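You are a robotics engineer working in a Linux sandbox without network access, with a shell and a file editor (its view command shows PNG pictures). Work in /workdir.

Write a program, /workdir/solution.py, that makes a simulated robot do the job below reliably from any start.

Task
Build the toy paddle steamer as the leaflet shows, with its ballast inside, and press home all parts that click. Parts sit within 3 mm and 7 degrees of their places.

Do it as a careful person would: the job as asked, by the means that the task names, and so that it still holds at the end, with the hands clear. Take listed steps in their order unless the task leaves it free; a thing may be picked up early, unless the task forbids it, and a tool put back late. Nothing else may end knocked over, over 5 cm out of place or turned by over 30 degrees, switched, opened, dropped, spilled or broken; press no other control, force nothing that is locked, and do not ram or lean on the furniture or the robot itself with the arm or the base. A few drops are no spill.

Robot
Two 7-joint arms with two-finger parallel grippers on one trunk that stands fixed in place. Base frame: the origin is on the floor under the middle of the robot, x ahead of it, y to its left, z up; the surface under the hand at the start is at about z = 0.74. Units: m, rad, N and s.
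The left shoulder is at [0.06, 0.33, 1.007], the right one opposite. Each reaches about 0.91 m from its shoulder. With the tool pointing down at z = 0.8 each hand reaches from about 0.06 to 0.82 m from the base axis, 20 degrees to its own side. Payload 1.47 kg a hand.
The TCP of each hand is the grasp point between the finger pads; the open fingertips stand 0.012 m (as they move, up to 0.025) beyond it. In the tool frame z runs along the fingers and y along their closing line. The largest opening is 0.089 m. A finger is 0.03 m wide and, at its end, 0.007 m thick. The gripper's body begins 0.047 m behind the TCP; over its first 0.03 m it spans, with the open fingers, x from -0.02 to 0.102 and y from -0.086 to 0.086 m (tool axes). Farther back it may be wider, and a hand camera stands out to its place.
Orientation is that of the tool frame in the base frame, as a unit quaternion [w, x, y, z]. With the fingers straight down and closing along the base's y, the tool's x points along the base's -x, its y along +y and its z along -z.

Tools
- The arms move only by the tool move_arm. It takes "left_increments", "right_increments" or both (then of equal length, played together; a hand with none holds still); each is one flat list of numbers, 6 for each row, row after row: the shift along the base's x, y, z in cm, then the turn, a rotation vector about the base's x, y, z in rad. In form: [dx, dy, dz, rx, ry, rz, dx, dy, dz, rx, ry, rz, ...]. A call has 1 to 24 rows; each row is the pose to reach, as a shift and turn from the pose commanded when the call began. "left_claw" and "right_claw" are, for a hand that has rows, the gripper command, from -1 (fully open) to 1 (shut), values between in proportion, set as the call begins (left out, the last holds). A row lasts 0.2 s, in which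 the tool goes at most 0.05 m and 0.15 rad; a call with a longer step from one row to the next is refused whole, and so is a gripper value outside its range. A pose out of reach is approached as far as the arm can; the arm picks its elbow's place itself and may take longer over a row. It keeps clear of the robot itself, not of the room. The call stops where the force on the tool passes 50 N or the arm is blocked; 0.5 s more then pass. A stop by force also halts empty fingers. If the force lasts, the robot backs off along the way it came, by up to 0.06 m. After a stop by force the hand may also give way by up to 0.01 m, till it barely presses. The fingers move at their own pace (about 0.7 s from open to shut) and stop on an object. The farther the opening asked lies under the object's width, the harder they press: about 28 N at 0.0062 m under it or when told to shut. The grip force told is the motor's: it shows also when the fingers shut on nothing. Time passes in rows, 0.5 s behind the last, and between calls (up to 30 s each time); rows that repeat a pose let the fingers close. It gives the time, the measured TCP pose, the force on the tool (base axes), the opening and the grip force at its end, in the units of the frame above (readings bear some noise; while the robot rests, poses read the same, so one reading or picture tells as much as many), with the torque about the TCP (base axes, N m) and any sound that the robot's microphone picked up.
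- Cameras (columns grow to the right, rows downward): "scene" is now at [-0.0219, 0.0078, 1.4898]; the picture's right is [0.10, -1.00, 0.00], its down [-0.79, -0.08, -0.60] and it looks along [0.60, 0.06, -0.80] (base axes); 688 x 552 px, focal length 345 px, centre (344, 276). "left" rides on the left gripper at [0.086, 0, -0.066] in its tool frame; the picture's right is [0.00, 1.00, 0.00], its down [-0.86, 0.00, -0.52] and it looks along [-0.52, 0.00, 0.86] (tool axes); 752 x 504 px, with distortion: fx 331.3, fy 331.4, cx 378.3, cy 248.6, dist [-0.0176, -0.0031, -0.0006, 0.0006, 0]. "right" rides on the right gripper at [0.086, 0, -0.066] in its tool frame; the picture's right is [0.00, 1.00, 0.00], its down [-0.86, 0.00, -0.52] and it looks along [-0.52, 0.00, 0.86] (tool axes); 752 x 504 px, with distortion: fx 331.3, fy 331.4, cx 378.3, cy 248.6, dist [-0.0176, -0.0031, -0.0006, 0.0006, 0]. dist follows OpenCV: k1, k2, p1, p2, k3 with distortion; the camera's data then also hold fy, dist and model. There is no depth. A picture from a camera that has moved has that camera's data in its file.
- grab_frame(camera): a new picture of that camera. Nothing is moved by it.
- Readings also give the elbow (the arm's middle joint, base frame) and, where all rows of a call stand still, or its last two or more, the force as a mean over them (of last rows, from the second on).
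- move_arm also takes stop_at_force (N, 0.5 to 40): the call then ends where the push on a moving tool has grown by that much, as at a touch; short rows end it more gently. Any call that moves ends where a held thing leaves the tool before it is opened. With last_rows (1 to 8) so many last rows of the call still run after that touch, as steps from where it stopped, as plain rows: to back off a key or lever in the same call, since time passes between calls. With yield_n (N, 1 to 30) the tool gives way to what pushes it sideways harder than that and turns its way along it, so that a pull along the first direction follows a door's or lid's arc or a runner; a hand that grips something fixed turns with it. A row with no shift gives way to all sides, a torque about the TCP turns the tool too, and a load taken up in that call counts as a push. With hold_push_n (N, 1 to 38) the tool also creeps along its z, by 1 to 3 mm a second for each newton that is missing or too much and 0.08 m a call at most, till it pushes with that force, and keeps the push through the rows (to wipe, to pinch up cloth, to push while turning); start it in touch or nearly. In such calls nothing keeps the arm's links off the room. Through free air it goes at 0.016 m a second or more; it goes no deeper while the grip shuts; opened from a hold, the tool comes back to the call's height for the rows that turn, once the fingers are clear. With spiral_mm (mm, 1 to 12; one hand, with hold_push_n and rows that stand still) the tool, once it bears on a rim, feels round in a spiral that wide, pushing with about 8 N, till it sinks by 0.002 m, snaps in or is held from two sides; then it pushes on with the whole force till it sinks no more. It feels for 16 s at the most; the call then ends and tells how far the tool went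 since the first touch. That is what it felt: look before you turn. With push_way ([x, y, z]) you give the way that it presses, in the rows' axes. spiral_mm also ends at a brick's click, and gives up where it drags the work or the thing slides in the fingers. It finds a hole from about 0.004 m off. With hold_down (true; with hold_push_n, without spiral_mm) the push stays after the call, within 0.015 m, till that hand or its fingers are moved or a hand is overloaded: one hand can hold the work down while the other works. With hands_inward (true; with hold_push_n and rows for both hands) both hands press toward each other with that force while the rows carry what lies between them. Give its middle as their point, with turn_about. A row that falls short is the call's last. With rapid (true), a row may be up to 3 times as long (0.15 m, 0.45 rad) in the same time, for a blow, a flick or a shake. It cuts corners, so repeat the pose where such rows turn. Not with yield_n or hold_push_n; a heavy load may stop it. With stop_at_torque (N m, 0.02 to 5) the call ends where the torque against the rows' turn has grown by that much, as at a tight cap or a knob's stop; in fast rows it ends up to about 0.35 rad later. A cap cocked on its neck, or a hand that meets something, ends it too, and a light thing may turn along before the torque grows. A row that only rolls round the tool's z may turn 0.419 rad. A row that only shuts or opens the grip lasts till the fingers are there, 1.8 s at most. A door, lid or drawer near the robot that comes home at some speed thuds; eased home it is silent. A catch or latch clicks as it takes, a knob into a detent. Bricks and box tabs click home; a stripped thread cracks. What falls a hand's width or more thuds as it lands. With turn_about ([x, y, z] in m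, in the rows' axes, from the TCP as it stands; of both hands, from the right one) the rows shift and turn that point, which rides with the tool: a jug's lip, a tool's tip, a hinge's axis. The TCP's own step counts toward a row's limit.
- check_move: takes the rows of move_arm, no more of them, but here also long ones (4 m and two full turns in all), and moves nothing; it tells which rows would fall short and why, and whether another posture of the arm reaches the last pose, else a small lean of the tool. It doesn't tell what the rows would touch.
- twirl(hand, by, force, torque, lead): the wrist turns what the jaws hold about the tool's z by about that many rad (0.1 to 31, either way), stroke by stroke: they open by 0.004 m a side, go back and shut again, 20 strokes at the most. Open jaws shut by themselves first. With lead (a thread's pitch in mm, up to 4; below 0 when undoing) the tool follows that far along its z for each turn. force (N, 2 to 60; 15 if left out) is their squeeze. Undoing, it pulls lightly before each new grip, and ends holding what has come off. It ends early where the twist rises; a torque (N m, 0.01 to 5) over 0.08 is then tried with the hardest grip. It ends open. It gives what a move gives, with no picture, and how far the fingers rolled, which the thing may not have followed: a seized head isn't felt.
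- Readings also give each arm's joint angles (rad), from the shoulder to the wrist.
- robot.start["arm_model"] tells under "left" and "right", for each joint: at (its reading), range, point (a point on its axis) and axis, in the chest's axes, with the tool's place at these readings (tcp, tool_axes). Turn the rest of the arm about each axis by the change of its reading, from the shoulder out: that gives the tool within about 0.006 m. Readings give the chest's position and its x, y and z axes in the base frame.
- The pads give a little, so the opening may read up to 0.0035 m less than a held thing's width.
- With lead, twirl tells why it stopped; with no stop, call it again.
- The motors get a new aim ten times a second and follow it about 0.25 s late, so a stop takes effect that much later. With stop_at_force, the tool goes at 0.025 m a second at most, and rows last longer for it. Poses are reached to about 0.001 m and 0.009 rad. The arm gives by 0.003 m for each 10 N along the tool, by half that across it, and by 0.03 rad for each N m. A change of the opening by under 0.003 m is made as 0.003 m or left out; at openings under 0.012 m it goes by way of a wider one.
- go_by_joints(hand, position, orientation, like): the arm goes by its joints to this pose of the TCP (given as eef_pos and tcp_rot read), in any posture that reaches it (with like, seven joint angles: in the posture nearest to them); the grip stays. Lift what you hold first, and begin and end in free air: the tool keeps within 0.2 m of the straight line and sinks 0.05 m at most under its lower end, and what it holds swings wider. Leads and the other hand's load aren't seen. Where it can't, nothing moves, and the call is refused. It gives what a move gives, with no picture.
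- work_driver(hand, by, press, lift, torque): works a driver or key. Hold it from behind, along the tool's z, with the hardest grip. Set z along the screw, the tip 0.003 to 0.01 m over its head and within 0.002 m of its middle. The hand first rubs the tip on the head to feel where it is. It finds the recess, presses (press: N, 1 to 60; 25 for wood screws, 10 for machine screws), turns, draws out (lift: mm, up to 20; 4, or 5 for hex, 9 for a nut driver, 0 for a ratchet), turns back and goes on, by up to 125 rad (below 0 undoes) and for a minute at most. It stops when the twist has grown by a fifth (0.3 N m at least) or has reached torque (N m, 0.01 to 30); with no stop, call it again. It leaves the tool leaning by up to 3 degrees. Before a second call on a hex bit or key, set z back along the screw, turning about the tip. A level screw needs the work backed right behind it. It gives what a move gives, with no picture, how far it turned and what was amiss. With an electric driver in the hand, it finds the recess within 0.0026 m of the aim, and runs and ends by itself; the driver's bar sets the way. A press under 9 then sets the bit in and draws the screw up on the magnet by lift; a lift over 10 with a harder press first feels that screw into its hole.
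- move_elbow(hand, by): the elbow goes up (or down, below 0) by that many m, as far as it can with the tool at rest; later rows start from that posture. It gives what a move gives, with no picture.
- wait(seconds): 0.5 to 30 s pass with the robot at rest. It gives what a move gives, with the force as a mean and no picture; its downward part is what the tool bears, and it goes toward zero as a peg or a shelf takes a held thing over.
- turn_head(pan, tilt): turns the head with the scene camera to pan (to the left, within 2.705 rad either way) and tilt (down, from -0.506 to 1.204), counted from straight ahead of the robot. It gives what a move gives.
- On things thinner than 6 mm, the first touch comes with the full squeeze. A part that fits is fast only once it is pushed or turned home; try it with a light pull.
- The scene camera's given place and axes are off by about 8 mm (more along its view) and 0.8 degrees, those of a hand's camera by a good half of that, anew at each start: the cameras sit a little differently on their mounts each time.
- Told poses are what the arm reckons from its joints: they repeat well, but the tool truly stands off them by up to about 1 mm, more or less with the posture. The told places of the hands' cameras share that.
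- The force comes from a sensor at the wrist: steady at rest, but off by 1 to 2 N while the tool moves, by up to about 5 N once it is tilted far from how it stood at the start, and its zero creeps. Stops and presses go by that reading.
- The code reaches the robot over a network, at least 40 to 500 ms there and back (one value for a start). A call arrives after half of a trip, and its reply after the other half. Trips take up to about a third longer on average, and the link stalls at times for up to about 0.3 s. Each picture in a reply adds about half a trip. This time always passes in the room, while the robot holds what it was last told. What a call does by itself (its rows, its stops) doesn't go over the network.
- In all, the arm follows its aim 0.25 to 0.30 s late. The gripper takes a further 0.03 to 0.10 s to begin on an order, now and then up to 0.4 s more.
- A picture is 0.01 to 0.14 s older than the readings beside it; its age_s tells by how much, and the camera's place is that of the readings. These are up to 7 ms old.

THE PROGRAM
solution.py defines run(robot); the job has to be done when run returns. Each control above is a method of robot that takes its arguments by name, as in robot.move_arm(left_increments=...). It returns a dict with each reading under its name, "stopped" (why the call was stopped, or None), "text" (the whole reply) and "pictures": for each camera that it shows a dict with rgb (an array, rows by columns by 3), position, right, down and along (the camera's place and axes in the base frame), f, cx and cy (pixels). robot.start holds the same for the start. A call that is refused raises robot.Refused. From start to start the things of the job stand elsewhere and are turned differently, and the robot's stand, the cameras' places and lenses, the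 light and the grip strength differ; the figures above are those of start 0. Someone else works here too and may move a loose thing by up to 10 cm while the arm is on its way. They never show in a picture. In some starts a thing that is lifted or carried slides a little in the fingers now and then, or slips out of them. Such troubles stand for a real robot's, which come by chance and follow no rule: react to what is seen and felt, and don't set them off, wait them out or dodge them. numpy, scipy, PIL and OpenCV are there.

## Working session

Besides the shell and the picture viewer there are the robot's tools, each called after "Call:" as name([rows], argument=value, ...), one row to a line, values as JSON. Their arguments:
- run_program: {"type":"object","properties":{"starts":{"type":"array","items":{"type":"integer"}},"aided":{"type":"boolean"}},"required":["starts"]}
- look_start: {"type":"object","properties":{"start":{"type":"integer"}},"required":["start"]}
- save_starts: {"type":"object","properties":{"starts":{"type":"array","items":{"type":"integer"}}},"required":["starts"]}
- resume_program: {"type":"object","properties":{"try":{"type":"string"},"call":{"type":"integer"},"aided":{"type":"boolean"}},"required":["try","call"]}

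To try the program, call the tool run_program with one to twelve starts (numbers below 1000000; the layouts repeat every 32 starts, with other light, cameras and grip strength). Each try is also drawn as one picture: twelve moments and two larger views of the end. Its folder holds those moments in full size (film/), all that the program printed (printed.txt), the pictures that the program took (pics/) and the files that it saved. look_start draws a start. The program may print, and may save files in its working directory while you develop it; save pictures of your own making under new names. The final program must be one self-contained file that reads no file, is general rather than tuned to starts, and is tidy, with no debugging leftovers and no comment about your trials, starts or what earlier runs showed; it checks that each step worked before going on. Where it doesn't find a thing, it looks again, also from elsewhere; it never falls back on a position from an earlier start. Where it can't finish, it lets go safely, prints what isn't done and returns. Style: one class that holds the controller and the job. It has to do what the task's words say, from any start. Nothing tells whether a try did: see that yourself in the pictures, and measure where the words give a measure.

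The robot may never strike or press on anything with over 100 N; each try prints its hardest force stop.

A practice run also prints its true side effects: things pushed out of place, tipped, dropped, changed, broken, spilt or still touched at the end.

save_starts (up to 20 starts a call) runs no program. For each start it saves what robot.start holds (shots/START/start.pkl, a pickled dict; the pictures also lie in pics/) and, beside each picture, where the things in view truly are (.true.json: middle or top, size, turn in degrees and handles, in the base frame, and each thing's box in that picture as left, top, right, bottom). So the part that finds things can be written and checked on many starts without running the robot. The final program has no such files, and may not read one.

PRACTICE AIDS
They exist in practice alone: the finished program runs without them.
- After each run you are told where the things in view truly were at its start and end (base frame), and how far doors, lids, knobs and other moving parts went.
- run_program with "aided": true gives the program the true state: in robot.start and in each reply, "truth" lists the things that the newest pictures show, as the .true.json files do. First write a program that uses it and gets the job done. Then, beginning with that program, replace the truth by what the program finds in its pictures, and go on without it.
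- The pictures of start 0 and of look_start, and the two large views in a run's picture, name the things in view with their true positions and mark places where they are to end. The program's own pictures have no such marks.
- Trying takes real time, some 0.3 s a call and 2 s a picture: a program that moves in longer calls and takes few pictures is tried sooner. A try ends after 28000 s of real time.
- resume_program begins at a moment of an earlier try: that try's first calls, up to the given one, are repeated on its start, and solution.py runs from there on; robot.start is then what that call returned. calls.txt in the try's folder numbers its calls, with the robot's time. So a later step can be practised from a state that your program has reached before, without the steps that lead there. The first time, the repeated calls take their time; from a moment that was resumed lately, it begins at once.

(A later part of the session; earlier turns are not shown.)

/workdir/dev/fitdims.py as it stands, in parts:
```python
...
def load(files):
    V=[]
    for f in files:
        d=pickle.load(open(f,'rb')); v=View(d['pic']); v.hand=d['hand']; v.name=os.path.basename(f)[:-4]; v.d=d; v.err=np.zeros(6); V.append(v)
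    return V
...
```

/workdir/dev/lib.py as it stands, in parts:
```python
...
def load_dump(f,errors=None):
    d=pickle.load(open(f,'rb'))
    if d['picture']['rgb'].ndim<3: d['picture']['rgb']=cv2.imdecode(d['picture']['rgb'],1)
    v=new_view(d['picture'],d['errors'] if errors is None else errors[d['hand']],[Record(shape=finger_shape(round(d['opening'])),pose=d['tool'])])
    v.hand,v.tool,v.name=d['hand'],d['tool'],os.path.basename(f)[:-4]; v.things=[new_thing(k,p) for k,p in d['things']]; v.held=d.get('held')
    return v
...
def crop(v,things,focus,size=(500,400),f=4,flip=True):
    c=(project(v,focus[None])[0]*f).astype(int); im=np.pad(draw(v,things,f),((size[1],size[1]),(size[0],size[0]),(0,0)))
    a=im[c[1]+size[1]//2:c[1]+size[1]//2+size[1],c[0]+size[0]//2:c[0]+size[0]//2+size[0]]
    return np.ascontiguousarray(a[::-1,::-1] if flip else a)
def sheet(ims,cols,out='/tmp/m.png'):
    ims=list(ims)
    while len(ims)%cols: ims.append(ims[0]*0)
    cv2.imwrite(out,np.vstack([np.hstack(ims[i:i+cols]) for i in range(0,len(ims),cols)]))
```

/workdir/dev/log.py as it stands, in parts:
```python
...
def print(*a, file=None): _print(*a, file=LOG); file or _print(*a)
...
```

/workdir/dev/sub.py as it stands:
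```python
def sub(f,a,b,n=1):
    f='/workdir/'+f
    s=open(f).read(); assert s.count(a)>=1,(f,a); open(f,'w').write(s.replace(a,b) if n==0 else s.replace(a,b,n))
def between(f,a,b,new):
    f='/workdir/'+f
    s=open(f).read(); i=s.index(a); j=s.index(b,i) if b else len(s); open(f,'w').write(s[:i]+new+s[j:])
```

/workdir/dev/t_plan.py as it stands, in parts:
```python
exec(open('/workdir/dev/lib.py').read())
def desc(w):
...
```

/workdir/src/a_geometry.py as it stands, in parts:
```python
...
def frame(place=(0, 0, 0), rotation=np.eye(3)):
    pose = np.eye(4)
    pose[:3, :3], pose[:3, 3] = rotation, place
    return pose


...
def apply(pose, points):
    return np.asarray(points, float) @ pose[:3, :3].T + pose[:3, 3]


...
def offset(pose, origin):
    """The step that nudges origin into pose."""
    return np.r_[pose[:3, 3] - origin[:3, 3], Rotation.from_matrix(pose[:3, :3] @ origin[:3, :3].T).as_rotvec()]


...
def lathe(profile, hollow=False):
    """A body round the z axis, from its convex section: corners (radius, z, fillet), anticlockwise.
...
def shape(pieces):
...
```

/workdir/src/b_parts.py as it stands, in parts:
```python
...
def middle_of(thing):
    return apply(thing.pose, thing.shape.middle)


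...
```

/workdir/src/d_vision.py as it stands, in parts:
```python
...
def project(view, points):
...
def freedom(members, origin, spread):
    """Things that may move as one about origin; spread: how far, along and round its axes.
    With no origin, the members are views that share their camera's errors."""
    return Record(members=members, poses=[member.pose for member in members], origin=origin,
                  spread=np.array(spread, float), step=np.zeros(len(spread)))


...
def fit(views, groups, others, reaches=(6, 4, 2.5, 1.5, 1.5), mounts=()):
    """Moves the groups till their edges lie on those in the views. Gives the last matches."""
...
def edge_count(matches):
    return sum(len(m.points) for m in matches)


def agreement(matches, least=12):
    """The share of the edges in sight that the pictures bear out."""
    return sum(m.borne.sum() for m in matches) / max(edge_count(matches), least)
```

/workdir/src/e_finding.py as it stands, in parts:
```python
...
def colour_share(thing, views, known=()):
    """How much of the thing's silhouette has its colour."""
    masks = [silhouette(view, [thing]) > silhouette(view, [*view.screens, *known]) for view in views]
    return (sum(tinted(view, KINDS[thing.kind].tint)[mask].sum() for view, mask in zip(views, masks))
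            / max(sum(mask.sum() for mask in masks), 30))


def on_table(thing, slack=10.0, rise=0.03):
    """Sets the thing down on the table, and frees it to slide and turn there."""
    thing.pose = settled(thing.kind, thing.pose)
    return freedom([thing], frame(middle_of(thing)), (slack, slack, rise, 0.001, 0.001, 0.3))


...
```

```bash
cd /workdir; sed -n 290,540p src/h_job.py; cat dev/log.py dev/lib.py dev/sub.py dev/m.py
```

```text
                views = self.survey(plan)
                self.recognise(views)

    # ------------------------------------------------------------ handling

    def pick(self, way):
        hand, grip, part = way.hand, way.grip, way.part
        self.focus = middle_of(part)
        self.rest_both()
        self.grip(hand, grip.width + 2 * grip.gap)
        planned = part.pose @ way.likeness @ grip.tool
        self.travel(hand, shift(z=50) @ planned)
        view = self.look(hand)
        if part.kind == "hull":
            there = (self.fit_boat([view], middle_of(part)) or 0) > 0.45
        else:
            there = self.borne_out(part, [view], False)
        if not there:
            raise RuntimeError(f"the {part.kind} is not where it was")
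        grasp = part.pose @ way.likeness @ grip.tool
        self.slide(hand, shift(z=max(0, self.top_near(part) + 8 - self.tips_at(hand, grasp))) @ grasp)
        if not self.slide(hand, grasp, 3, stop_at_force=6) and self.tool[hand][2, 3] > grasp[2, 3] + 1.5:
            raise RuntimeError(f"the fingers met something over the {part.kind}")
        self.grip(hand, 0)
        if not -4 < self.opening[hand] - grip.width < 2:
            raise RuntimeError(f"the fingers missed the {part.kind}")
        ideal = inv(grip.tool)
        in_tool = nudged(ideal, offset(inv(self.tool[hand]) @ part.pose @ way.likeness, ideal) * (1, 0, 1, 0, 1, 0))
        self.held = Record(hand=hand, part=part, grip=grip, in_tool=in_tool)
        self.slide(hand, shift(z=20) @ self.aim[hand], 5)

    def top_near(self, part):
        return min(apply(part.pose, part.shape.corners)[:, 2].max(), TABLE + 45)

    def tips_at(self, hand, pose):
        return apply(pose, finger_points(2 * round(self.opening[hand] / 2)))[:, 2].min()

    def fit_held(self, views):
        """Finds how the part lies in the fingers, where it may have slid or swung."""
        held = self.held
        riding = [Record(**vars(view)) for view in views]
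        for view in riding:
            view.pose, view.screens = inv(view.tool) @ view.pose, [Record(shape=view.screens[0].shape, pose=np.eye(4))]
        pads, fits = shift(z=tip_depth(held.grip.width) - 6), []
        slides = [(0, 0, 0), *product((0, -4, 4), (0, 3, 7), (0, -0.15, 0.15))]
        for i, (x, z, swing) in enumerate(slides):
            part = new_thing(held.part.kind, shift(x, 0, z) @ pads @ spin(EY, swing) @ inv(pads) @ held.in_tool)
            spread, reaches = ((3, 0.3, 3, 0.006, 0.1, 0.006), (9, 7, 5, 3, 2, 1.5, 1.5)) if i else (
                (0.7, 0.3, 0.5, 0.006, 0.012, 0.006), (4, 3, 2, 1.5, 1.5))
            fits.append((agreement(fit(riding, [freedom([part], pads, spread)], [], reaches)) + 0.1 * (i == 0), part.pose))
        held.fits = fits
        held.score, held.in_tool = max(fits, key=lambda entry: entry[0])
        for view in views:
            view.screens.append(new_thing(held.part.kind, view.tool @ held.in_tool))

    def release(self):
        """Opens the fingers a little and lifts them clear."""
        held, self.held = self.held, None
        self.grip(held.hand, held.grip.width + 2 * held.grip.leaving_gap)
        self.slide(held.hand, shift(z=45) @ self.aim[held.hand], 8)

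    def set_down(self, goal, rest):
        held = self.held
        hand, part = held.hand, held.part
        self.focus = apply(goal, part.shape.middle)
        self.travel(hand, shift(z=20) @ goal @ inv(held.in_tool))
        self.fit_held([self.look(hand)])
        target = goal @ inv(held.in_tool)
        self.slide(hand, shift(z=6) @ target)
        self.slide(hand, shift(z=-2) @ target, 0.8, stop_at_force=3)
        pose = settled(part.kind, goal @ inv(tipped(LEANING)) if rest == LEANING else goal)
        if part.kind == "hull":
            self.moor_at(pose)
        part.pose = pose
        self.release()

    def sight(self, step, in_base):
        """Looks at the held part and at its seat from both sides. Gives the tool's pose that seats it."""
        held, base = self.held, self.boat[step.base]
        hand, ground, views = held.hand, self.ground(), []
        target = shift(z=step.overlap + 12) @ base.pose @ in_base @ inv(held.in_tool)
        reach = np.ptp(apply(held.in_tool, held.part.shape.corners)[:, 1]) / 2 + 14
        for side in (1, -1):
            pose = shift(*(side * reach * unit(target[:3, 1] * (1, 1, 0)))) @ target
            self.travel(hand, shift(z=max(0, 16 - headroom(ground.coarse, placed(pose, self.bulk(hand)))[0])) @ pose)
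            views.append(self.look(hand))
        self.fit_held(views)
        if (self.fit_boat(views, base.pose[:3, 3]) or 0) < 0.45:
            raise RuntimeError("the boat is not where it was")
        near = new_thing(base.kind, base.pose)
        fit(views, [freedom([near], near.pose, (0.4, 0.4, 0.3, 0.002, 0.002, 0.005))], self.things(held.part, base)
            if base.kind != "hull" else [], (2.5, 1.5, 1.5))
        return near.pose @ in_base @ inv(held.in_tool)

    def insert(self, step, in_base):
        """Lowers the held part into its seat. Gives the tool's pose with the part home."""
        hand = self.held.hand
        for _ in range(3):
            target = self.sight(step, in_base)
            self.travel(hand, shift(z=step.overlap + 4) @ target)
            depth = 0.5 if step.kind == "wheel" else -2.5
            self.slide(hand, shift(z=depth) @ target, 1.2, stop_at_force=4)
            if self.tool[hand][2, 3] - target[2, 3] > 3.5 and step.kind != "wheel":
                self.follow(hand, [self.aim[hand]] * 2, hold_push_n=10, spiral_mm=3, push_way=[0, 0, -1])
                self.aim[hand] = self.tool[hand]
            if self.tool[hand][2, 3] - target[2, 3] < 3.5:
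                return target
            self.slide(hand, shift(z=step.overlap + 4) @ target, 4)
        raise RuntimeError(f"the {step.name} does not go into its seat")

    def push(self, hand, force, lowest):
        """Pushes straight down, harder step by step, till the part clicks, and eases off again."""
        zero, felt, start = self.force[hand], np.zeros(3), self.aim[hand]
        path = [start]
        while not self.clicked and felt[2] < force and self.tool[hand][2, 3] > lowest and len(path) < 20:
            path.append(shift(*0.3 * felt[:2], -min(3.5, 0.5 + (force - felt[2]) / 2)) @ self.aim[hand])
            if not self.follow(hand, path[-1:] * 2):
                break
            felt = self.force[hand] - zero
        self.slide(hand, self.tool[hand], 8)

    def press(self, step):
        """Presses a part home with the fingertips."""
        part, (height, opening, forward) = self.boat[step.name], step.press
        tips = shift(forward, 0, height + tip_depth(opening)) @ spin(EX, PI)
        poses = np.array([likeness @ tips @ spin(EZ, turn) for likeness in likenesses(part.kind, part.pose) for turn in (0, PI)])
        ground = terrain(self.things(), self.table)
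        costs = {hand: awkwardness(hand, shift(z=1.5) @ poses, opening, 0, ground)
                 + norm(poses - self.tool[hand], axis=(1, 2)) / 500 for hand in SIDES}
        hand = min(SIDES, key=lambda hand: costs[hand].min())
        if costs[hand].min() == np.inf:
            raise RuntimeError(f"there is no way to press the {step.name}")
        target = poses[costs[hand].argmin()]
        self.rest(next(other for other in SIDES if other != hand))
        self.travel(hand, shift(z=35) @ target)
        self.grip(hand, opening)
        before = part.pose
        self.fit_boat([self.look(hand)], part.pose[:3, 3])
        target = part.pose @ inv(before) @ target
        self.slide(hand, shift(z=8) @ target)
        self.slide(hand, shift(z=-2) @ target, 1.2, stop_at_force=4)
        self.push(hand, PUSH_BY_TIPS, target[2, 3] - 4)
        self.slide(hand, shift(z=35) @ self.aim[hand], 8)

    def seat(self, step, goal):
        held, base = self.held, self.boat[step.base]
        hand, part = held.hand, held.part
        self.focus, self.clicked = goal[:3, 3], False
        target = self.insert(step, inv(base.pose) @ goal)
        if step.press:
            self.push(hand, PUSH_IN_GRIP, target[2, 3] - 2)
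        self.loose = [other for other in self.loose if other is not part]
        part.pose, part.aboard, self.boat[step.name] = base.pose @ step.seat, base.aboard @ step.seat, part
        self.release()
        self.check(step, [self.look(hand)])
        if step.press and not self.clicked:
            self.press(step)

    def check(self, step, views):
        part, base = self.boat[step.name], self.boat[step.base]
        self.fit_boat(views, base.pose[:3, 3])
        fits = []
        for phase in rad(np.arange(-30, 30, 10)) if part.kind == "wheel" else (0,):
            seen = new_thing(part.kind, part.pose @ spin(EY, phase))
            spread = (0.5, 0.5, 1, 0.02, 0.1 if part.kind == "wheel" else 0.02, 0.02)
            matches = fit(views, [freedom([seen], seen.pose, spread)], self.things(part), (5, 3, 2, 1.5))
            fits.append((offset(seen.pose, part.pose), agreement(matches)))
        return max(fits, key=lambda entry: entry[1])

    # ------------------------------------------------------------ the steps

    def plan(self, choices):
        """The easiest way to bring a loose part nearer to one of these seats."""
        ways = []
        for step, part in product(choices, self.loose):
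            if part.kind == step.kind:
                seats, others = seat_poses(step.kind, self.boat[step.base].pose @ step.seat), self.things(part)
                way = plan_carry(part, seats, terrain(others, self.table), room_left(self.table, others))
                if way:
                    way.step = step
                    ways.append(way)
        return min(ways, key=lambda way: way.cost, default=None)

    def fetch_boat(self):
        """Brings the boat nearer if an end of it is hard to reach, while it is low enough to be gripped."""
        hull = self.boat["hull"]
        if remoteness(hull.pose) > EASY_REACH and "long cabin" not in self.boat:
            others = self.things(hull)
            way = easiest_carry(hull, [berths(hull, room_left(self.table, others))], terrain(others, self.table))
            if way:
                self.pick(way)
                self.set_down(way.goal, UPRIGHT)

    def advance(self, choices):
        """Takes a part to one of these seats, or to a place where it can be gripped better."""
        self.fetch_boat()
        way = self.plan(choices)
        if not way:
            raise RuntimeError(f"there is no way to fit the {choices[0].name}")
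        self.pick(way)
        if way.rest == SEATED:
            self.seat(way.step, way.goal)
        else:
            self.set_down(way.goal, way.rest)

    def let_go(self):
        """Sets down what is held and takes the hands away."""
        held = self.held
        if held and self.opening[held.hand] > held.grip.width - 5:
            self.slide(held.hand, shift(z=25) @ self.aim[held.hand], 5)
            self.set_down(held.part.pose, rest_of(held.part))
        self.held = None
        for hand in SIDES:
            if self.tool[hand][2, 3] < TABLE + 150:
                self.grip(hand, min(FULL_OPENING, self.opening[hand] + 8))
                self.slide(hand, shift(z=50) @ self.aim[hand], 8)
        self.rest_both()

    def recover(self):
        self.let_go()
        views = self.look_round(np.r_[self.focus[:2], TABLE], 260) if self.focus is not None else []
        self.recognise(views)
        self.search(views)

    def build(self):
        setbacks = 0
        try:
            self.take_stock()
            for choices in STEPS:
                while left := [step for step in choices if step.name not in self.boat]:
                    try:
                        self.advance(left)
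                    except RuntimeError as trouble:
                        setbacks += 1
                        print(f"Setback: {trouble}.")
                        if setbacks > 5:
                            raise
                        self.recover()
        except (RuntimeError, self.robot.Refused) as trouble:
            print(f"Giving up: {trouble}.")
        self.let_go()


def run(robot):
    Shipwright(robot).build()


# ---- development harness
import pickle, time, traceback
np.set_printoptions(suppress=True, linewidth=220, precision=1)
LOG = open("log.txt", "w", buffering=1); T0 = time.time()
def log(*a): print(*a, file=LOG)
_print = print
def print(*a, file=None): _print(*a, file=LOG); file or _print(*a)
DEG = np.array([1, 1, 1, 57.3, 57.3, 57.3])
def draw(v, things, f=2):
    im = cv2.resize(np.clip(v.image, 0, 255).astype(np.uint8)[:, :, ::-1], None, fx=f, fy=f, interpolation=cv2.INTER_CUBIC)
    for t in things:
        if len(t.shape.core) == 0: continue
        X, _, _ = visible_edges(Record(**{**vars(v), "screens": [s for s in v.screens if s is not t]}), t, things)
        for u in (project(v, X) + .5) * f - .5 if len(X) else []:
            cv2.circle(im, (int(u[0] * 16), int(u[1] * 16)), 12, (255, 0, 0) if t.kind in ("cabin", "deck", "mast", "ballast", "wheel", "lamp") else (255, 255, 255), -1, cv2.LINE_AA, 4)
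    return im[::-1, ::-1]
PENDING = []
def flush(S, tag):
    for v in PENDING:
        things = S.things(v.held) + v.screens[1:]
        name = f"v{v.call:04d}_{tag.replace(' ', '_')}"
        cv2.imwrite(name + ".jpg", draw(v, things), [cv2.IMWRITE_JPEG_QUALITY, 85])
        pic = dict(v.picture); pic["rgb"] = cv2.imencode(".png", pic["rgb"])[1]
        pickle.dump(dict(picture=pic, errors=S.errors[v.hand], tool=v.tool, opening=v.opening, hand=v.hand, things=[(t.kind, t.pose) for t in things], boat=list(S.boat), held=v.in_tool), open(name + ".pkl", "wb"))
    PENDING.clear()
def save_state(S):
    pickle.dump({k: v for k, v in vars(S).items() if k not in ("robot", "reply")}, open(f"state{S.robot.n:04d}.pkl", "wb"))
class Spy:
    def __init__(s, robot): s.r, s.n, s.start, s.Refused, s.S = robot, 0, robot.start, robot.Refused, None
    def __getattr__(s, name):
        def call(**a):
            s.n += 1
            try: r = getattr(s.r, name)(**a)
            except Exception as e: log(f"      [{s.n}] {name} REFUSED {str(e)[:300]}"); raise
            if name == "grab_frame": s.picture = r["pictures"][a["camera"]]; s.truth = r.get("truth")
            why = r.get("stopped") or ("now the measured" in r["text"] and r["text"].strip().split("\n")[-1])
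            if "as much as was asked" in str(why): why = None
            if why or r.get("heard"): log(f"      [{s.n}] {'spiral' if 'spiral_mm' in a else name}", str(why or "").replace("; the commanded pose is now the measured one", "")[:230], r.get("heard") or "")
            return r
        return call
def wrap_method(name, before=None, after=None, tag=None):
    f = getattr(Shipwright, name)
    def g(S, *a, **k):
        m = before(S, *a, **k) if before else None
        try: r = f(S, *a, **k)
        except Exception:
            if tag: flush(S, "ERR_" + name)
            raise
        if after: after(S, m, r, *a, **k)
        if tag: flush(S, tag(S, *a, **k))
        return r
    setattr(Shipwright, name, g)
def seen(S, m, v, hand):
    v.picture, v.opening, v.call, v.held, v.in_tool = S.robot.picture, S.opening[hand], S.robot.n, S.held and S.held.part, S.held and (S.held.part.kind, S.held.in_tool, S.held.grip.width); PENDING.append(v)
wrap_method("look", after=seen)
def stock(S, *a):
    log("  things", " ".join(f"{t.kind}:{getattr(t, 'score', 0):.2f}" for t in S.loose), "missing", S.missing(), "hull", S.boat["hull"].pose[:2, 3], round(np.degrees(heading(S.boat["hull"].pose[:3, 0]))), "reach", remoteness(S.boat["hull"].pose))
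wrap_method("take_stock", after=lambda S, *a: (log("errors", *[e * (1, 1, 1, 1e3, 1e3, 1e3, 1e3, 1, 1, 1e3) for e in S.errors.values()]), stock(S)), tag=lambda S: "survey")
wrap_method("recover", after=stock, tag=lambda S: "recover")
wrap_method("advance", before=lambda S, c: save_state(S))
def tilt(P): return round(float(np.degrees(np.arccos(np.clip(-P[2, 2], -1, 1)))))
def joints(S, h): return np.array(S.reply[h + "_joint angles"])[2:]
def pre_pick(S, w):
    log(f"== [{S.robot.n}] {w.part.kind} -> {w.step.name if w.rest == SEATED else w.rest} {w.hand} cost {w.cost:.1f} w{w.grip.width} tilt {tilt(w.part.pose @ w.likeness @ w.grip.tool)}/{tilt(w.goal @ w.grip.tool)} at {middle_of(w.part)[:2].round()} clock {S.reply['clock']} real {time.time() - T0:.0f}")
    return w.part.pose
wrap_method("pick", pre_pick, lambda S, P, r, w: log("  picked", offset(w.part.pose, P)[[0, 1, 5]] * (1, 1, 57), f"score {getattr(w.part, 'score', 0):.2f} open {S.opening[w.hand] - w.grip.width:.1f}", joints(S, w.hand)), lambda S, w: "pick_" + w.part.kind)
def held_log(S, P, r, views):
    F = S.held.fits; b = max(F[1:], key=lambda e: e[0]) if len(F) > 1 else F[0]
    log("  held", offset(S.held.in_tool, P) * DEG, f"{F[0][0]:.2f} other {b[0]:.2f}", offset(b[1], P)[[0, 2, 4]] * (1, 1, 57))
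wrap_method("fit_held", lambda S, v: S.held.in_tool, held_log)
wrap_method("fit_boat", lambda S, v, c: S.boat["hull"].pose, lambda S, P, r, v, c: log("  boat", offset(S.boat["hull"].pose, P) * DEG, r and round(r, 2)))
def sighted(S, m, r, step, b): S.target = r
wrap_method("sight", after=sighted, tag=lambda S, step, b: "sight_" + step.name)
wrap_method("set_down", after=lambda S, *a: setattr(S, "target", None), before=lambda S, *a: setattr(S, "target", None), tag=lambda S, *a: "down")
def slid(S, m, r, hand, target, *a, **k):
    if "stop_at_force" in k and S.held:
        ref = S.target if getattr(S, "target", None) is not None else target
        log(f"  [{S.robot.n}] F{k['stop_at_force']} {'free' if r else 'stop'}", offset(S.tool[hand], ref) * DEG, "f", np.array(S.reply[hand + "_force"]), f"open {S.opening[hand] - S.held.grip.width:.1f}", joints(S, hand) if k["stop_at_force"] < 5 else "")
wrap_method("slide", after=slid)
wrap_method("check", after=lambda S, m, r, step, v: log("  seated", r[0] * DEG, f"{r[1]:.2f}", "CLICK" if S.clicked else "no click"), tag=lambda S, step, v: "seated_" + step.name)
def pushed(S, m, r, hand, target, *a, **k):
    if getattr(S, "pushing", None) is not None: S.pushing.append((S.force[hand].round(0), round(float(S.tool[hand][2, 3] - S.low), 1)))
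wrap_method("follow", after=pushed)
def pre_push(S, hand, force, lowest): S.pushing, S.low = [], lowest + (2 if S.held else 4)
def post_push(S, m, r, hand, force, lowest):
    P, S.pushing = S.pushing, None
    log(f"  push {'grip' if S.held else 'TIPS'}", "CLICK" if S.clicked else "none", " ".join(f"{f[2]:.0f}/{norm(f[:2]):.0f}@{z}" for f, z in P))
wrap_method("push", pre_push, post_push)
wrap_method("press", tag=lambda S, step: "press_" + step.name)
def run(robot):
    S = Shipwright(Spy(robot))
    try: S.build()
    except Exception: log(traceback.format_exc())
    flush(S, "last"); log("end", S.robot.n, S.reply["clock"], round(time.time() - T0), "done", len(S.boat))
import glob,pickle,json,sys,os,time
for f in sorted(glob.glob('/workdir/src/[a-h]_*.py')): exec(compile(open(f).read(),f,'exec'))
NAMES={'toy hull':'hull','ballast block':'ballast','paddle wheel':'wheel','funnel band':'band','toy mast':'mast','life ring':'ring','main deck':'deck','long cabin':'cabin','sun deck':'sun deck','wheelhouse':'wheelhouse','wheelhouse roof':'roof','toy funnel':'funnel','toy barrel':'barrel'}
def q2m(q): return Rotation.from_quat([q[1],q[2],q[3],q[0]]).as_matrix()
def truth_things(T):
    out=[]
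    for t in T:
        k=NAMES.get(t['name'])
        if not k: continue
        c=np.array(t['centre'])*1000; S=SHAPES[k]; R=spin(EZ,rad(t['yaw']))
        if k=='funnel': R=R@spin(EY,PI/2)
        if k=='barrel': R=R@spin(EZ,PI)@spin(EY,PI/2)
        P=shift(*c)@R@shift(*-S.middle)
        if k!='mast': P[2,3]+=740-apply(P,S.corners)[:,2].min()
        out.append(Record(kind=k,shape=S,pose=P))
    return out
def start_truth(s):
    T={}
    for c in ['scene','left','right']:
        for t in json.load(open(f'/workdir/shots/{s}/pics/000_{c}.true.json'))['things']: T[(t['name'],tuple(t['centre']))]=t
    return truth_things(T.values())
def draw(v,things,f=2,col=(255,255,255),others=None):
    im=cv2.resize(np.clip(v.image,0,255).astype(np.uint8)[:,:,::-1],None,fx=f,fy=f,interpolation=cv2.INTER_CUBIC)
    for t in things:
        X,_,_=visible_edges(v,t,things if others is None else others)
        if len(X):
            for u in (project(v,X)+.5)*f-.5: cv2.circle(im,(int(u[0]*16),int(u[1]*16)),10,col if t.kind not in('cabin','deck','mast','ballast') else (255,0,0),-1,cv2.LINE_AA,4)
    return im
np.set_printoptions(suppress=True,linewidth=220,precision=2)
def load_dump(f,errors=None):
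    d=pickle.load(open(f,'rb'))
    if d['picture']['rgb'].ndim<3: d['picture']['rgb']=cv2.imdecode(d['picture']['rgb'],1)
    v=new_view(d['picture'],d['errors'] if errors is None else errors[d['hand']],[Record(shape=finger_shape(round(d['opening'])),pose=d['tool'])])
    v.hand,v.tool,v.name=d['hand'],d['tool'],os.path.basename(f)[:-4]; v.things=[new_thing(k,p) for k,p in d['things']]; v.held=d.get('held')
    return v
def show(e): return (e*(1,1,1,1e3,1e3,1e3,1e3,1,1,1e3)).round(1)
def crop(v,things,focus,size=(500,400),f=4,flip=True):
    c=(project(v,focus[None])[0]*f).astype(int); im=np.pad(draw(v,things,f),((size[1],size[1]),(size[0],size[0]),(0,0)))
    a=im[c[1]+size[1]//2:c[1]+size[1]//2+size[1],c[0]+size[0]//2:c[0]+size[0]//2+size[0]]
    return np.ascontiguousarray(a[::-1,::-1] if flip else a)
def sheet(ims,cols,out='/tmp/m.png'):
    ims=list(ims)
    while len(ims)%cols: ims.append(ims[0]*0)
    cv2.imwrite(out,np.vstack([np.hstack(ims[i:i+cols]) for i in range(0,len(ims),cols)]))
def sub(f,a,b,n=1):
    f='/workdir/'+f
    s=open(f).read(); assert s.count(a)>=1,(f,a); open(f,'w').write(s.replace(a,b) if n==0 else s.replace(a,b,n))
def between(f,a,b,new):
    f='/workdir/'+f
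    s=open(f).read(); i=s.index(a); j=s.index(b,i) if b else len(s); open(f,'w').write(s[:i]+new+s[j:])
import sys,cv2,numpy as np,os
# m.py cols scale x0,y0,x1,y1 files -> /tmp/m.png
cols,sc,box=int(sys.argv[1]),float(sys.argv[2]),[int(x) for x in sys.argv[3].split(',')]
ims=[]
for f in sys.argv[4:]:
    im=cv2.imread(f)[box[1]:box[3],box[0]:box[2]]
    im=cv2.resize(im,None,fx=sc,fy=sc,interpolation=cv2.INTER_CUBIC if sc>=1 else cv2.INTER_AREA)
    cv2.putText(im,os.path.basename(f)[:-4],(4,14),0,0.5,(0,255,255),1); ims.append(im)
while len(ims)%cols: ims.append(ims[0]*0)
cv2.imwrite('/tmp/m.png',np.vstack([np.hstack(ims[i:i+cols]) for i in range(0,len(ims),cols)]))
```

```bash
cd /workdir; for s in 0 1 4; do ls runs/009_start$s | grep "ERR.*pkl" | tr '\n' ' '; echo; done; cat > /tmp/a.py <<'E'
exec(open('/workdir/dev/lib.py').read())
ims=[]
for f in sorted(glob.glob('runs/009_start[014]/v*ERR_pick.pkl')):
    v=load_dump(f)
    c=apply(v.tool,np.array([0,0,55.]))
    t=min(v.things,key=lambda t:norm(middle_of(t)-c))
    P=t.pose
    m=fit([v],[on_table(t,3,0.5)],v.things,(9,6,4,2.5,1.5,1.5))
    print(f,t.kind,round(agreement(m),2),edge_count(m),len(t.shape.core),round(colour_share(t,[v],[o for o in v.things if o is not t]),2),offset(t.pose,P)[:3])
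    ims.append(crop(v,[t],middle_of(t),(400,360),4))
sheet(ims[:12],4)
E
python /tmp/a.py
```

```text
v0370_ERR_pick.pkl v0384_ERR_pick.pkl 
v0056_ERR_pick.pkl v0070_ERR_pick.pkl v0451_ERR_pick.pkl 
v0383_ERR_pick.pkl v0397_ERR_pick.pkl v0411_ERR_pick.pkl v0425_ERR_pick.pkl v0439_ERR_pick.pkl 
runs/009_start0/v0370_ERR_pick.pkl ring 0.4 105 414 0.79 [-0.64  0.16 -0.09]
runs/009_start0/v0384_ERR_pick.pkl ring 0.39 105 414 0.79 [-0.66  0.08 -0.08]
runs/009_start1/v0056_ERR_pick.pkl ballast 0.01 104 192 0.0 [ 1.05 -0.16 -0.02]
runs/009_start1/v0070_ERR_pick.pkl ballast 0.2 104 192 0.69 [-1.09 -0.07  0.04]
runs/009_start1/v0451_ERR_pick.pkl ring 0.39 106 414 0.83 [-0.36 -1.41 -0.07]
runs/009_start4/v0383_ERR_pick.pkl ring 0.43 106 414 0.81 [-0.83 -0.45 -0.08]
runs/009_start4/v0397_ERR_pick.pkl ring 0.41 106 414 0.8 [-0.2  -0.56 -0.14]
runs/009_start4/v0411_ERR_pick.pkl ring 0.39 106 414 0.8 [-1.03 -0.38 -0.06]
runs/009_start4/v0425_ERR_pick.pkl ring 0.4 106 414 0.79 [-0.96 -0.39 -0.04]
runs/009_start4/v0439_ERR_pick.pkl ring 0.39 106 414 0.8 [-0.38  0.03 -0.13]
```

View /tmp/m.png

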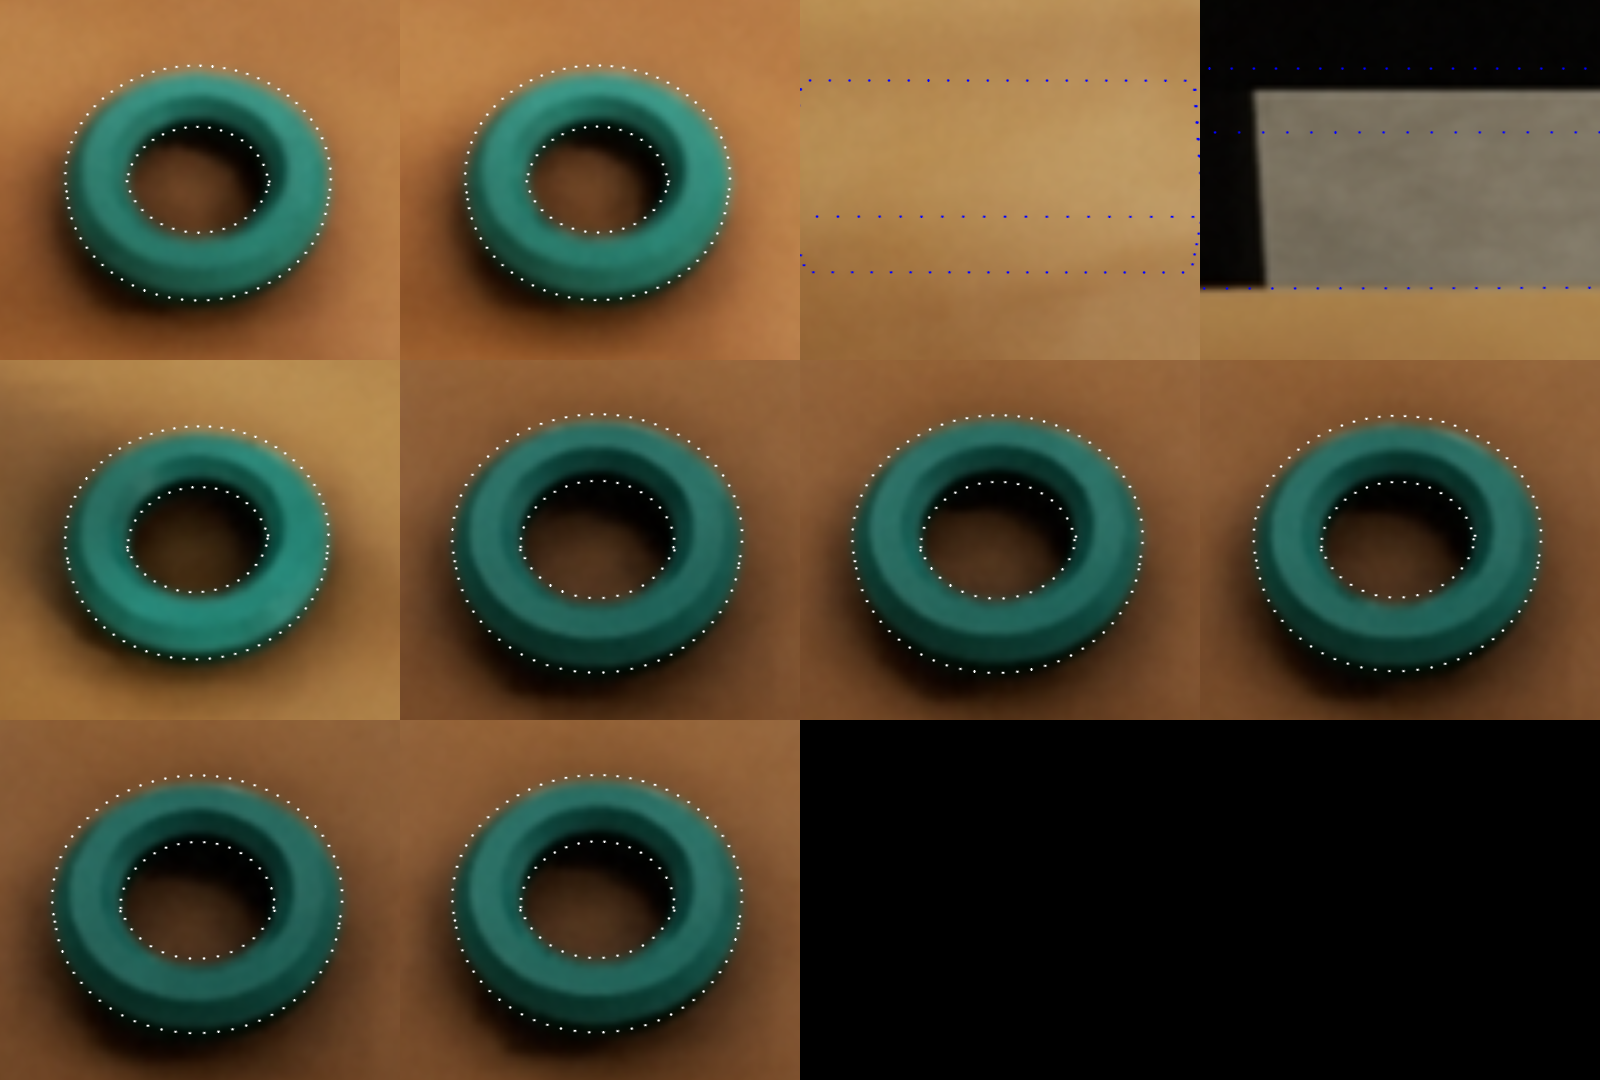

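```bash
cd /workdir; cat > dev/t_dims.py <<'E'
exec(open('/workdir/dev/lib.py').read())
from scipy.optimize import minimize
def ring(p):
    R,r,h,c,d=p
    return lathe([(r+c,0,0),(R-c,0,0),(R,d,0),(R,h-d,0),(R-c,h,0),(r+c,h,0),(r,h-d,0),(r,d,0)],hollow=True)
kind=sys.argv[1]
V=[]
for f in sorted(glob.glob('runs/00[89]_start*/v*pick*.pkl')):
    if not ('pick_'+kind+'.' in f or 'ERR' in f): continue
    v=load_dump(f); c=apply(v.tool,np.array([0,0,55.]))
    t=min(v.things,key=lambda t:norm(middle_of(t)-c))
    if t.kind==kind: V.append((v,t))
print(len(V))
def cost(p,make,verbose=False):
    S=shape(make(p)); tot=0; ag=[]
    for v,t in V:
        u=Record(kind=kind,shape=S,pose=t.pose)
        m=fit([v],[freedom([u],frame(middle_of(u)),(3,3,.3,.001,.001,.001))],[],(4,2.5,1.5))
        a=m[0]; e=((project(v,apply(u.pose,a.points))-a.pixels)*a.ways).sum(1)
        w=a.trust>0
        tot+=np.mean(np.where(w,np.minimum(e**2,2),2)); ag.append(agreement(m))
    if verbose: print(np.round(ag,2))
    return tot/len(V)
if kind=='ring':
    p0=np.array([16.6,9,8,2.4,2.4]); print(cost(p0,ring,True))
    r=minimize(cost,[16.3,9.2,7.6,2.2,2.2],args=(ring,),method='Nelder-Mead',options=dict(maxfev=120,initial_simplex=np.array([16.3,9.2,7.6,2.2,2.2])+np.r_[np.zeros((1,5)),.4*np.eye(5)]))
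    print(r.x,cost(r.x,ring,True))
    S=shape(ring(r.x)); ims=[]
    for v,t in V[::2][:8]:
        u=Record(kind=kind,shape=S,pose=t.pose); fit([v],[freedom([u],frame(middle_of(u)),(3,3,.3,.001,.001,.001))],[],(4,2.5,1.5))
        ims.append(crop(v,[u],middle_of(u),(400,360),4))
    sheet(ims,4)
E
time python dev/t_dims.py ring; python - <<'E'
import json
for t in json.load(open('/workdir/shots/0/pics/000_scene.true.json'))['things']: print(t['name'],t['size'],t.get('centre'))
E
```

```text
11
[0.4  0.39 0.53 0.79 0.53 0.4  0.74 0.39 0.76 0.72 0.4 ]
0.922546671408841
[1.   1.   1.   1.   0.98 0.99 1.   1.   1.   1.   1.  ]
[16.7   8.95  6.62  2.5   3.33] 0.026584382022333687
toy hull [0.26, 0.08, 0.04] [0.56, 0.038, 0.76]
ballast block [0.05, 0.02, 0.016] [0.562, 0.28, 0.748]
paddle wheel [0.05, 0.045, 0.082] [0.43, 0.291, 0.762]
funnel band [0.024, 0.024, 0.014] [0.382, -0.078, 0.747]
funnel band [0.024, 0.024, 0.014] [0.596, -0.212, 0.747]
toy mast [0.012, 0.012, 0.074] [0.699, -0.317, 0.781]
life ring [0.033, 0.033, 0.008] [0.661, -0.219, 0.744]
main deck [0.212, 0.08, 0.026] [0.769, 0.44, 0.753]
long cabin [0.096, 0.047, 0.03] [0.51, 0.52, 0.755]
sun deck [0.104, 0.054, 0.024] [0.405, 0.46, 0.752]
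wheelhouse [0.03, 0.036, 0.026] [0.684, 0.255, 0.753]
wheelhouse roof [0.036, 0.042, 0.015] [0.673, 0.079, 0.747]
toy funnel [0.021, 0.021, 0.046] [0.454, 0.143, 0.75]
toy barrel [0.018, 0.018, 0.022] [0.482, -0.318, 0.749]
toy funnel [0.021, 0.021, 0.046] [0.414, -0.375, 0.75]
toy barrel [0.018, 0.018, 0.022] [0.702, -0.047, 0.749]
real	0m6.242s
user	0m6.324s
sys	0m0.128s
```

View /tmp/m.png

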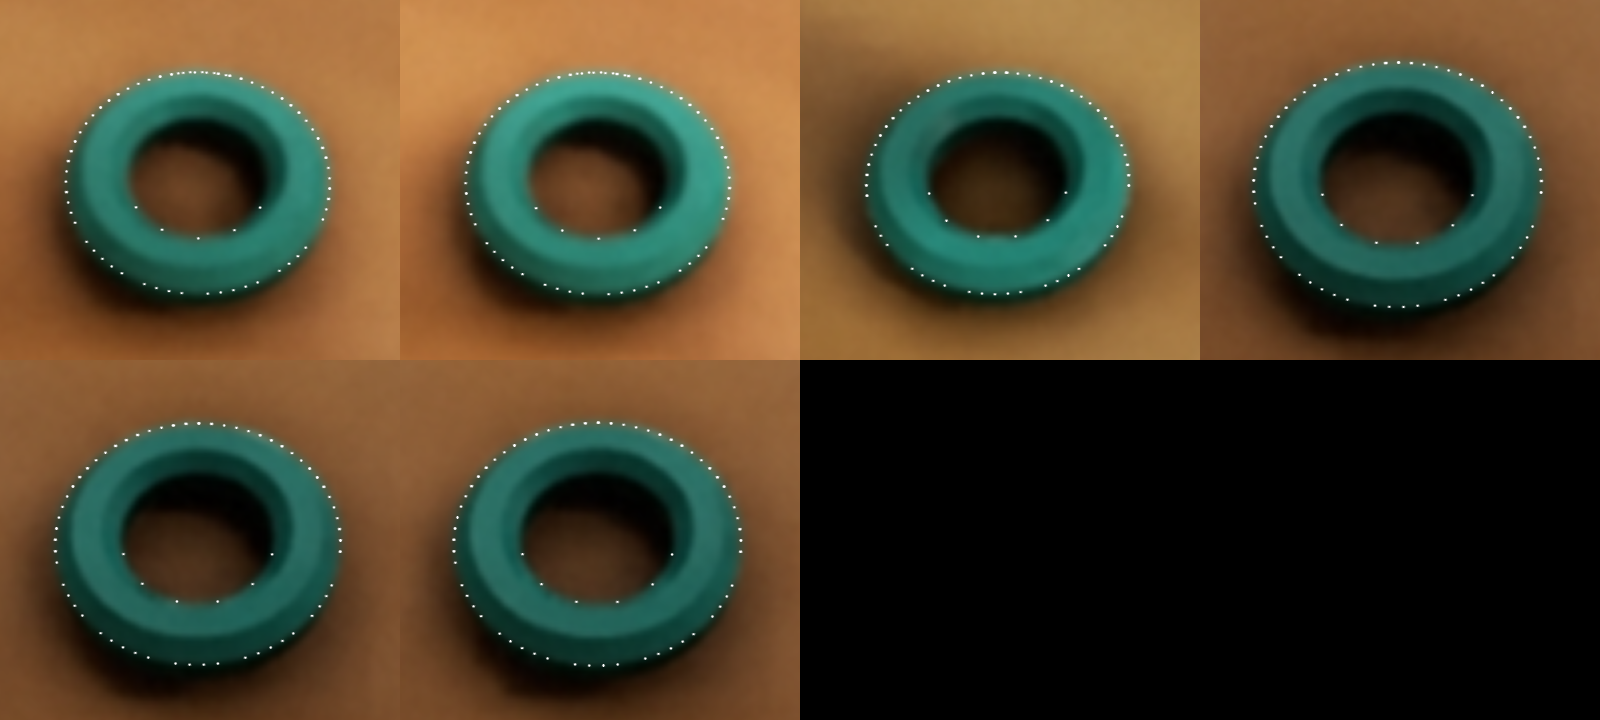

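```bash
cd /workdir; python - <<'E'
exec(open('dev/sub.py').read())
between('dev/t_dims.py','def ring(p)','kind=','''def ring(p):
    R,r,h,c,z=p
    return lathe([(r+c,z-h/2,0),(R-c,z-h/2,0),(R,z,0),(R-c,z+h/2,0),(r+c,z+h/2,0),(r,z,0)],hollow=True)
''')
between('dev/t_dims.py',"    p0=np","    print(r.x",'''    p0=np.array([16.7,8.8,6.9,2,4]); print(cost(p0,ring,True))
    r=minimize(cost,p0,args=(ring,),method='Nelder-Mead',options=dict(maxfev=150,initial_simplex=p0+np.r_[np.zeros((1,5)),.3*np.eye(5)]))
''')
E
python dev/t_dims.py ring
```

```text
11
[0.91 0.91 0.9  0.86 0.83 0.86 0.94 0.86 0.88 0.92 0.9 ]
0.29654946618924777
[1.   1.   1.   0.99 0.98 0.99 1.   1.   1.   1.   1.  ]
[16.65  9.    6.43  2.48  3.88] 0.04406150725832201
```

View /tmp/m.png

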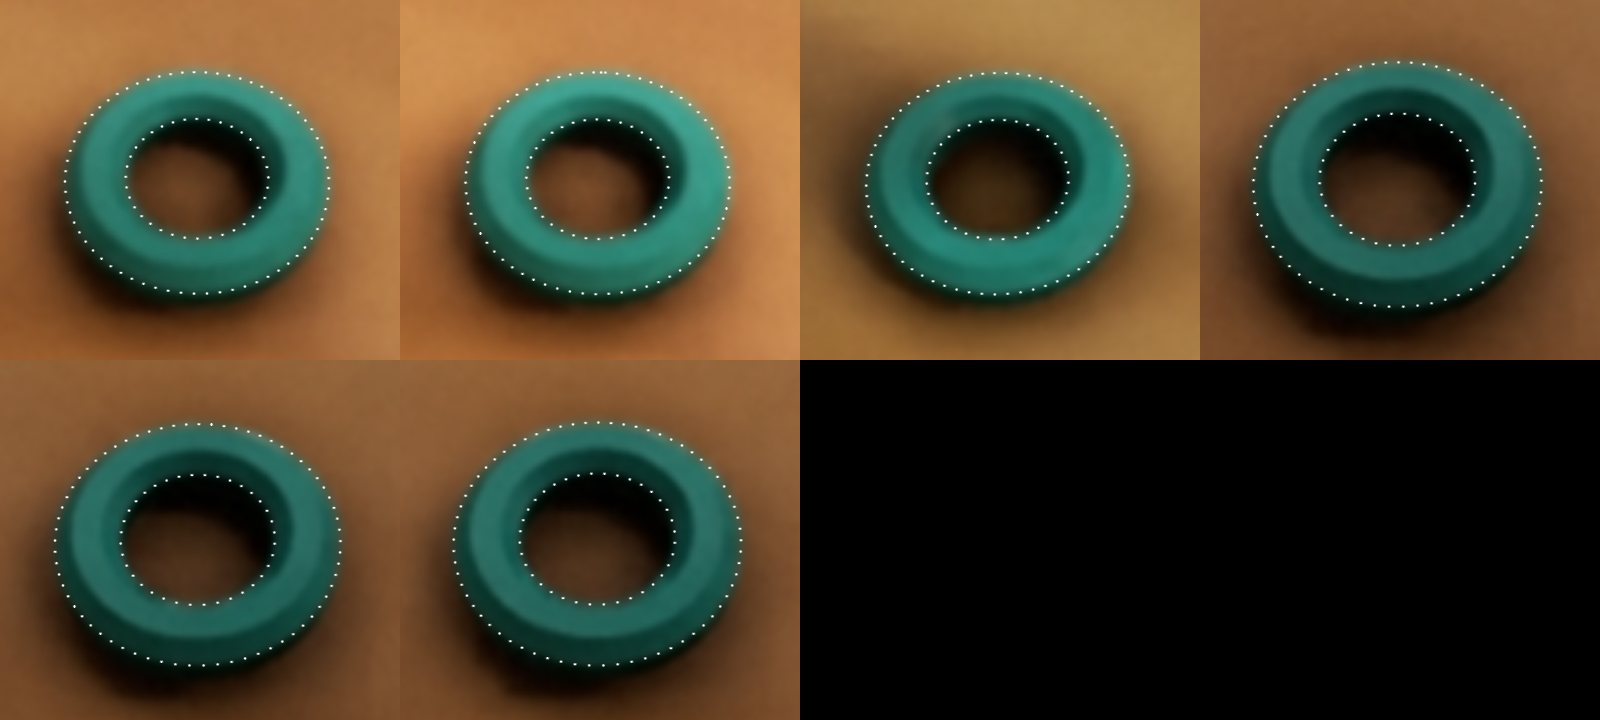

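```bash
cd /workdir; python - <<'E'
exec(open('dev/sub.py').read())
between('src/b_parts.py','    return lathe([(11, 0, 0)','\n\n\ndef leaflet','''    return lathe([(11.1, 0.6, 0), (12.8, 0, None), (14.4, 0.6, 0), (16.65, 3.85, 0), (14.4, 7.1, 0), (11.1, 7.1, 0),
                  (9, 3.85, 0)], hollow=True)''')
E
cat > /tmp/a.py <<'E'
exec(open('/workdir/dev/lib.py').read())
from collections import defaultdict
A=defaultdict(list); W={}
for f in sorted(glob.glob('runs/00[89]_start*/v*_pick_*.pkl')):
    v=load_dump(f); c=apply(v.tool,np.array([0,0,55.]))
    kind=f.split('pick_')[1][:-4]
    if kind=='hull': continue
    t=min([t for t in v.things if t.kind==kind],key=lambda t:norm(middle_of(t)-c))
    m=fit([v],[on_table(t,3,0.5)],v.things,(9,6,4,2.5,1.5,1.5))
    a=agreement(m); A[kind].append(a); W.setdefault(kind,[]).append((a,crop(v,[t],middle_of(t),(400,400),4)))
for k in A: print(k,np.round(sorted(A[k]),2))
ims=[]
for k in ('barrel','roof','band','funnel'):
    L=sorted(W[k],key=lambda e:e[0]); ims+=[L[0][1],L[1][1],L[len(L)//2][1]]
sheet(ims,4)
E
python /tmp/a.py
```

```text
Traceback (most recent call last):
  File "/tmp/a.py", line 8, in <module>
    t=min([t for t in v.things if t.kind==kind],key=lambda t:norm(middle_of(t)-c))
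ValueError: min() iterable argument is empty
```

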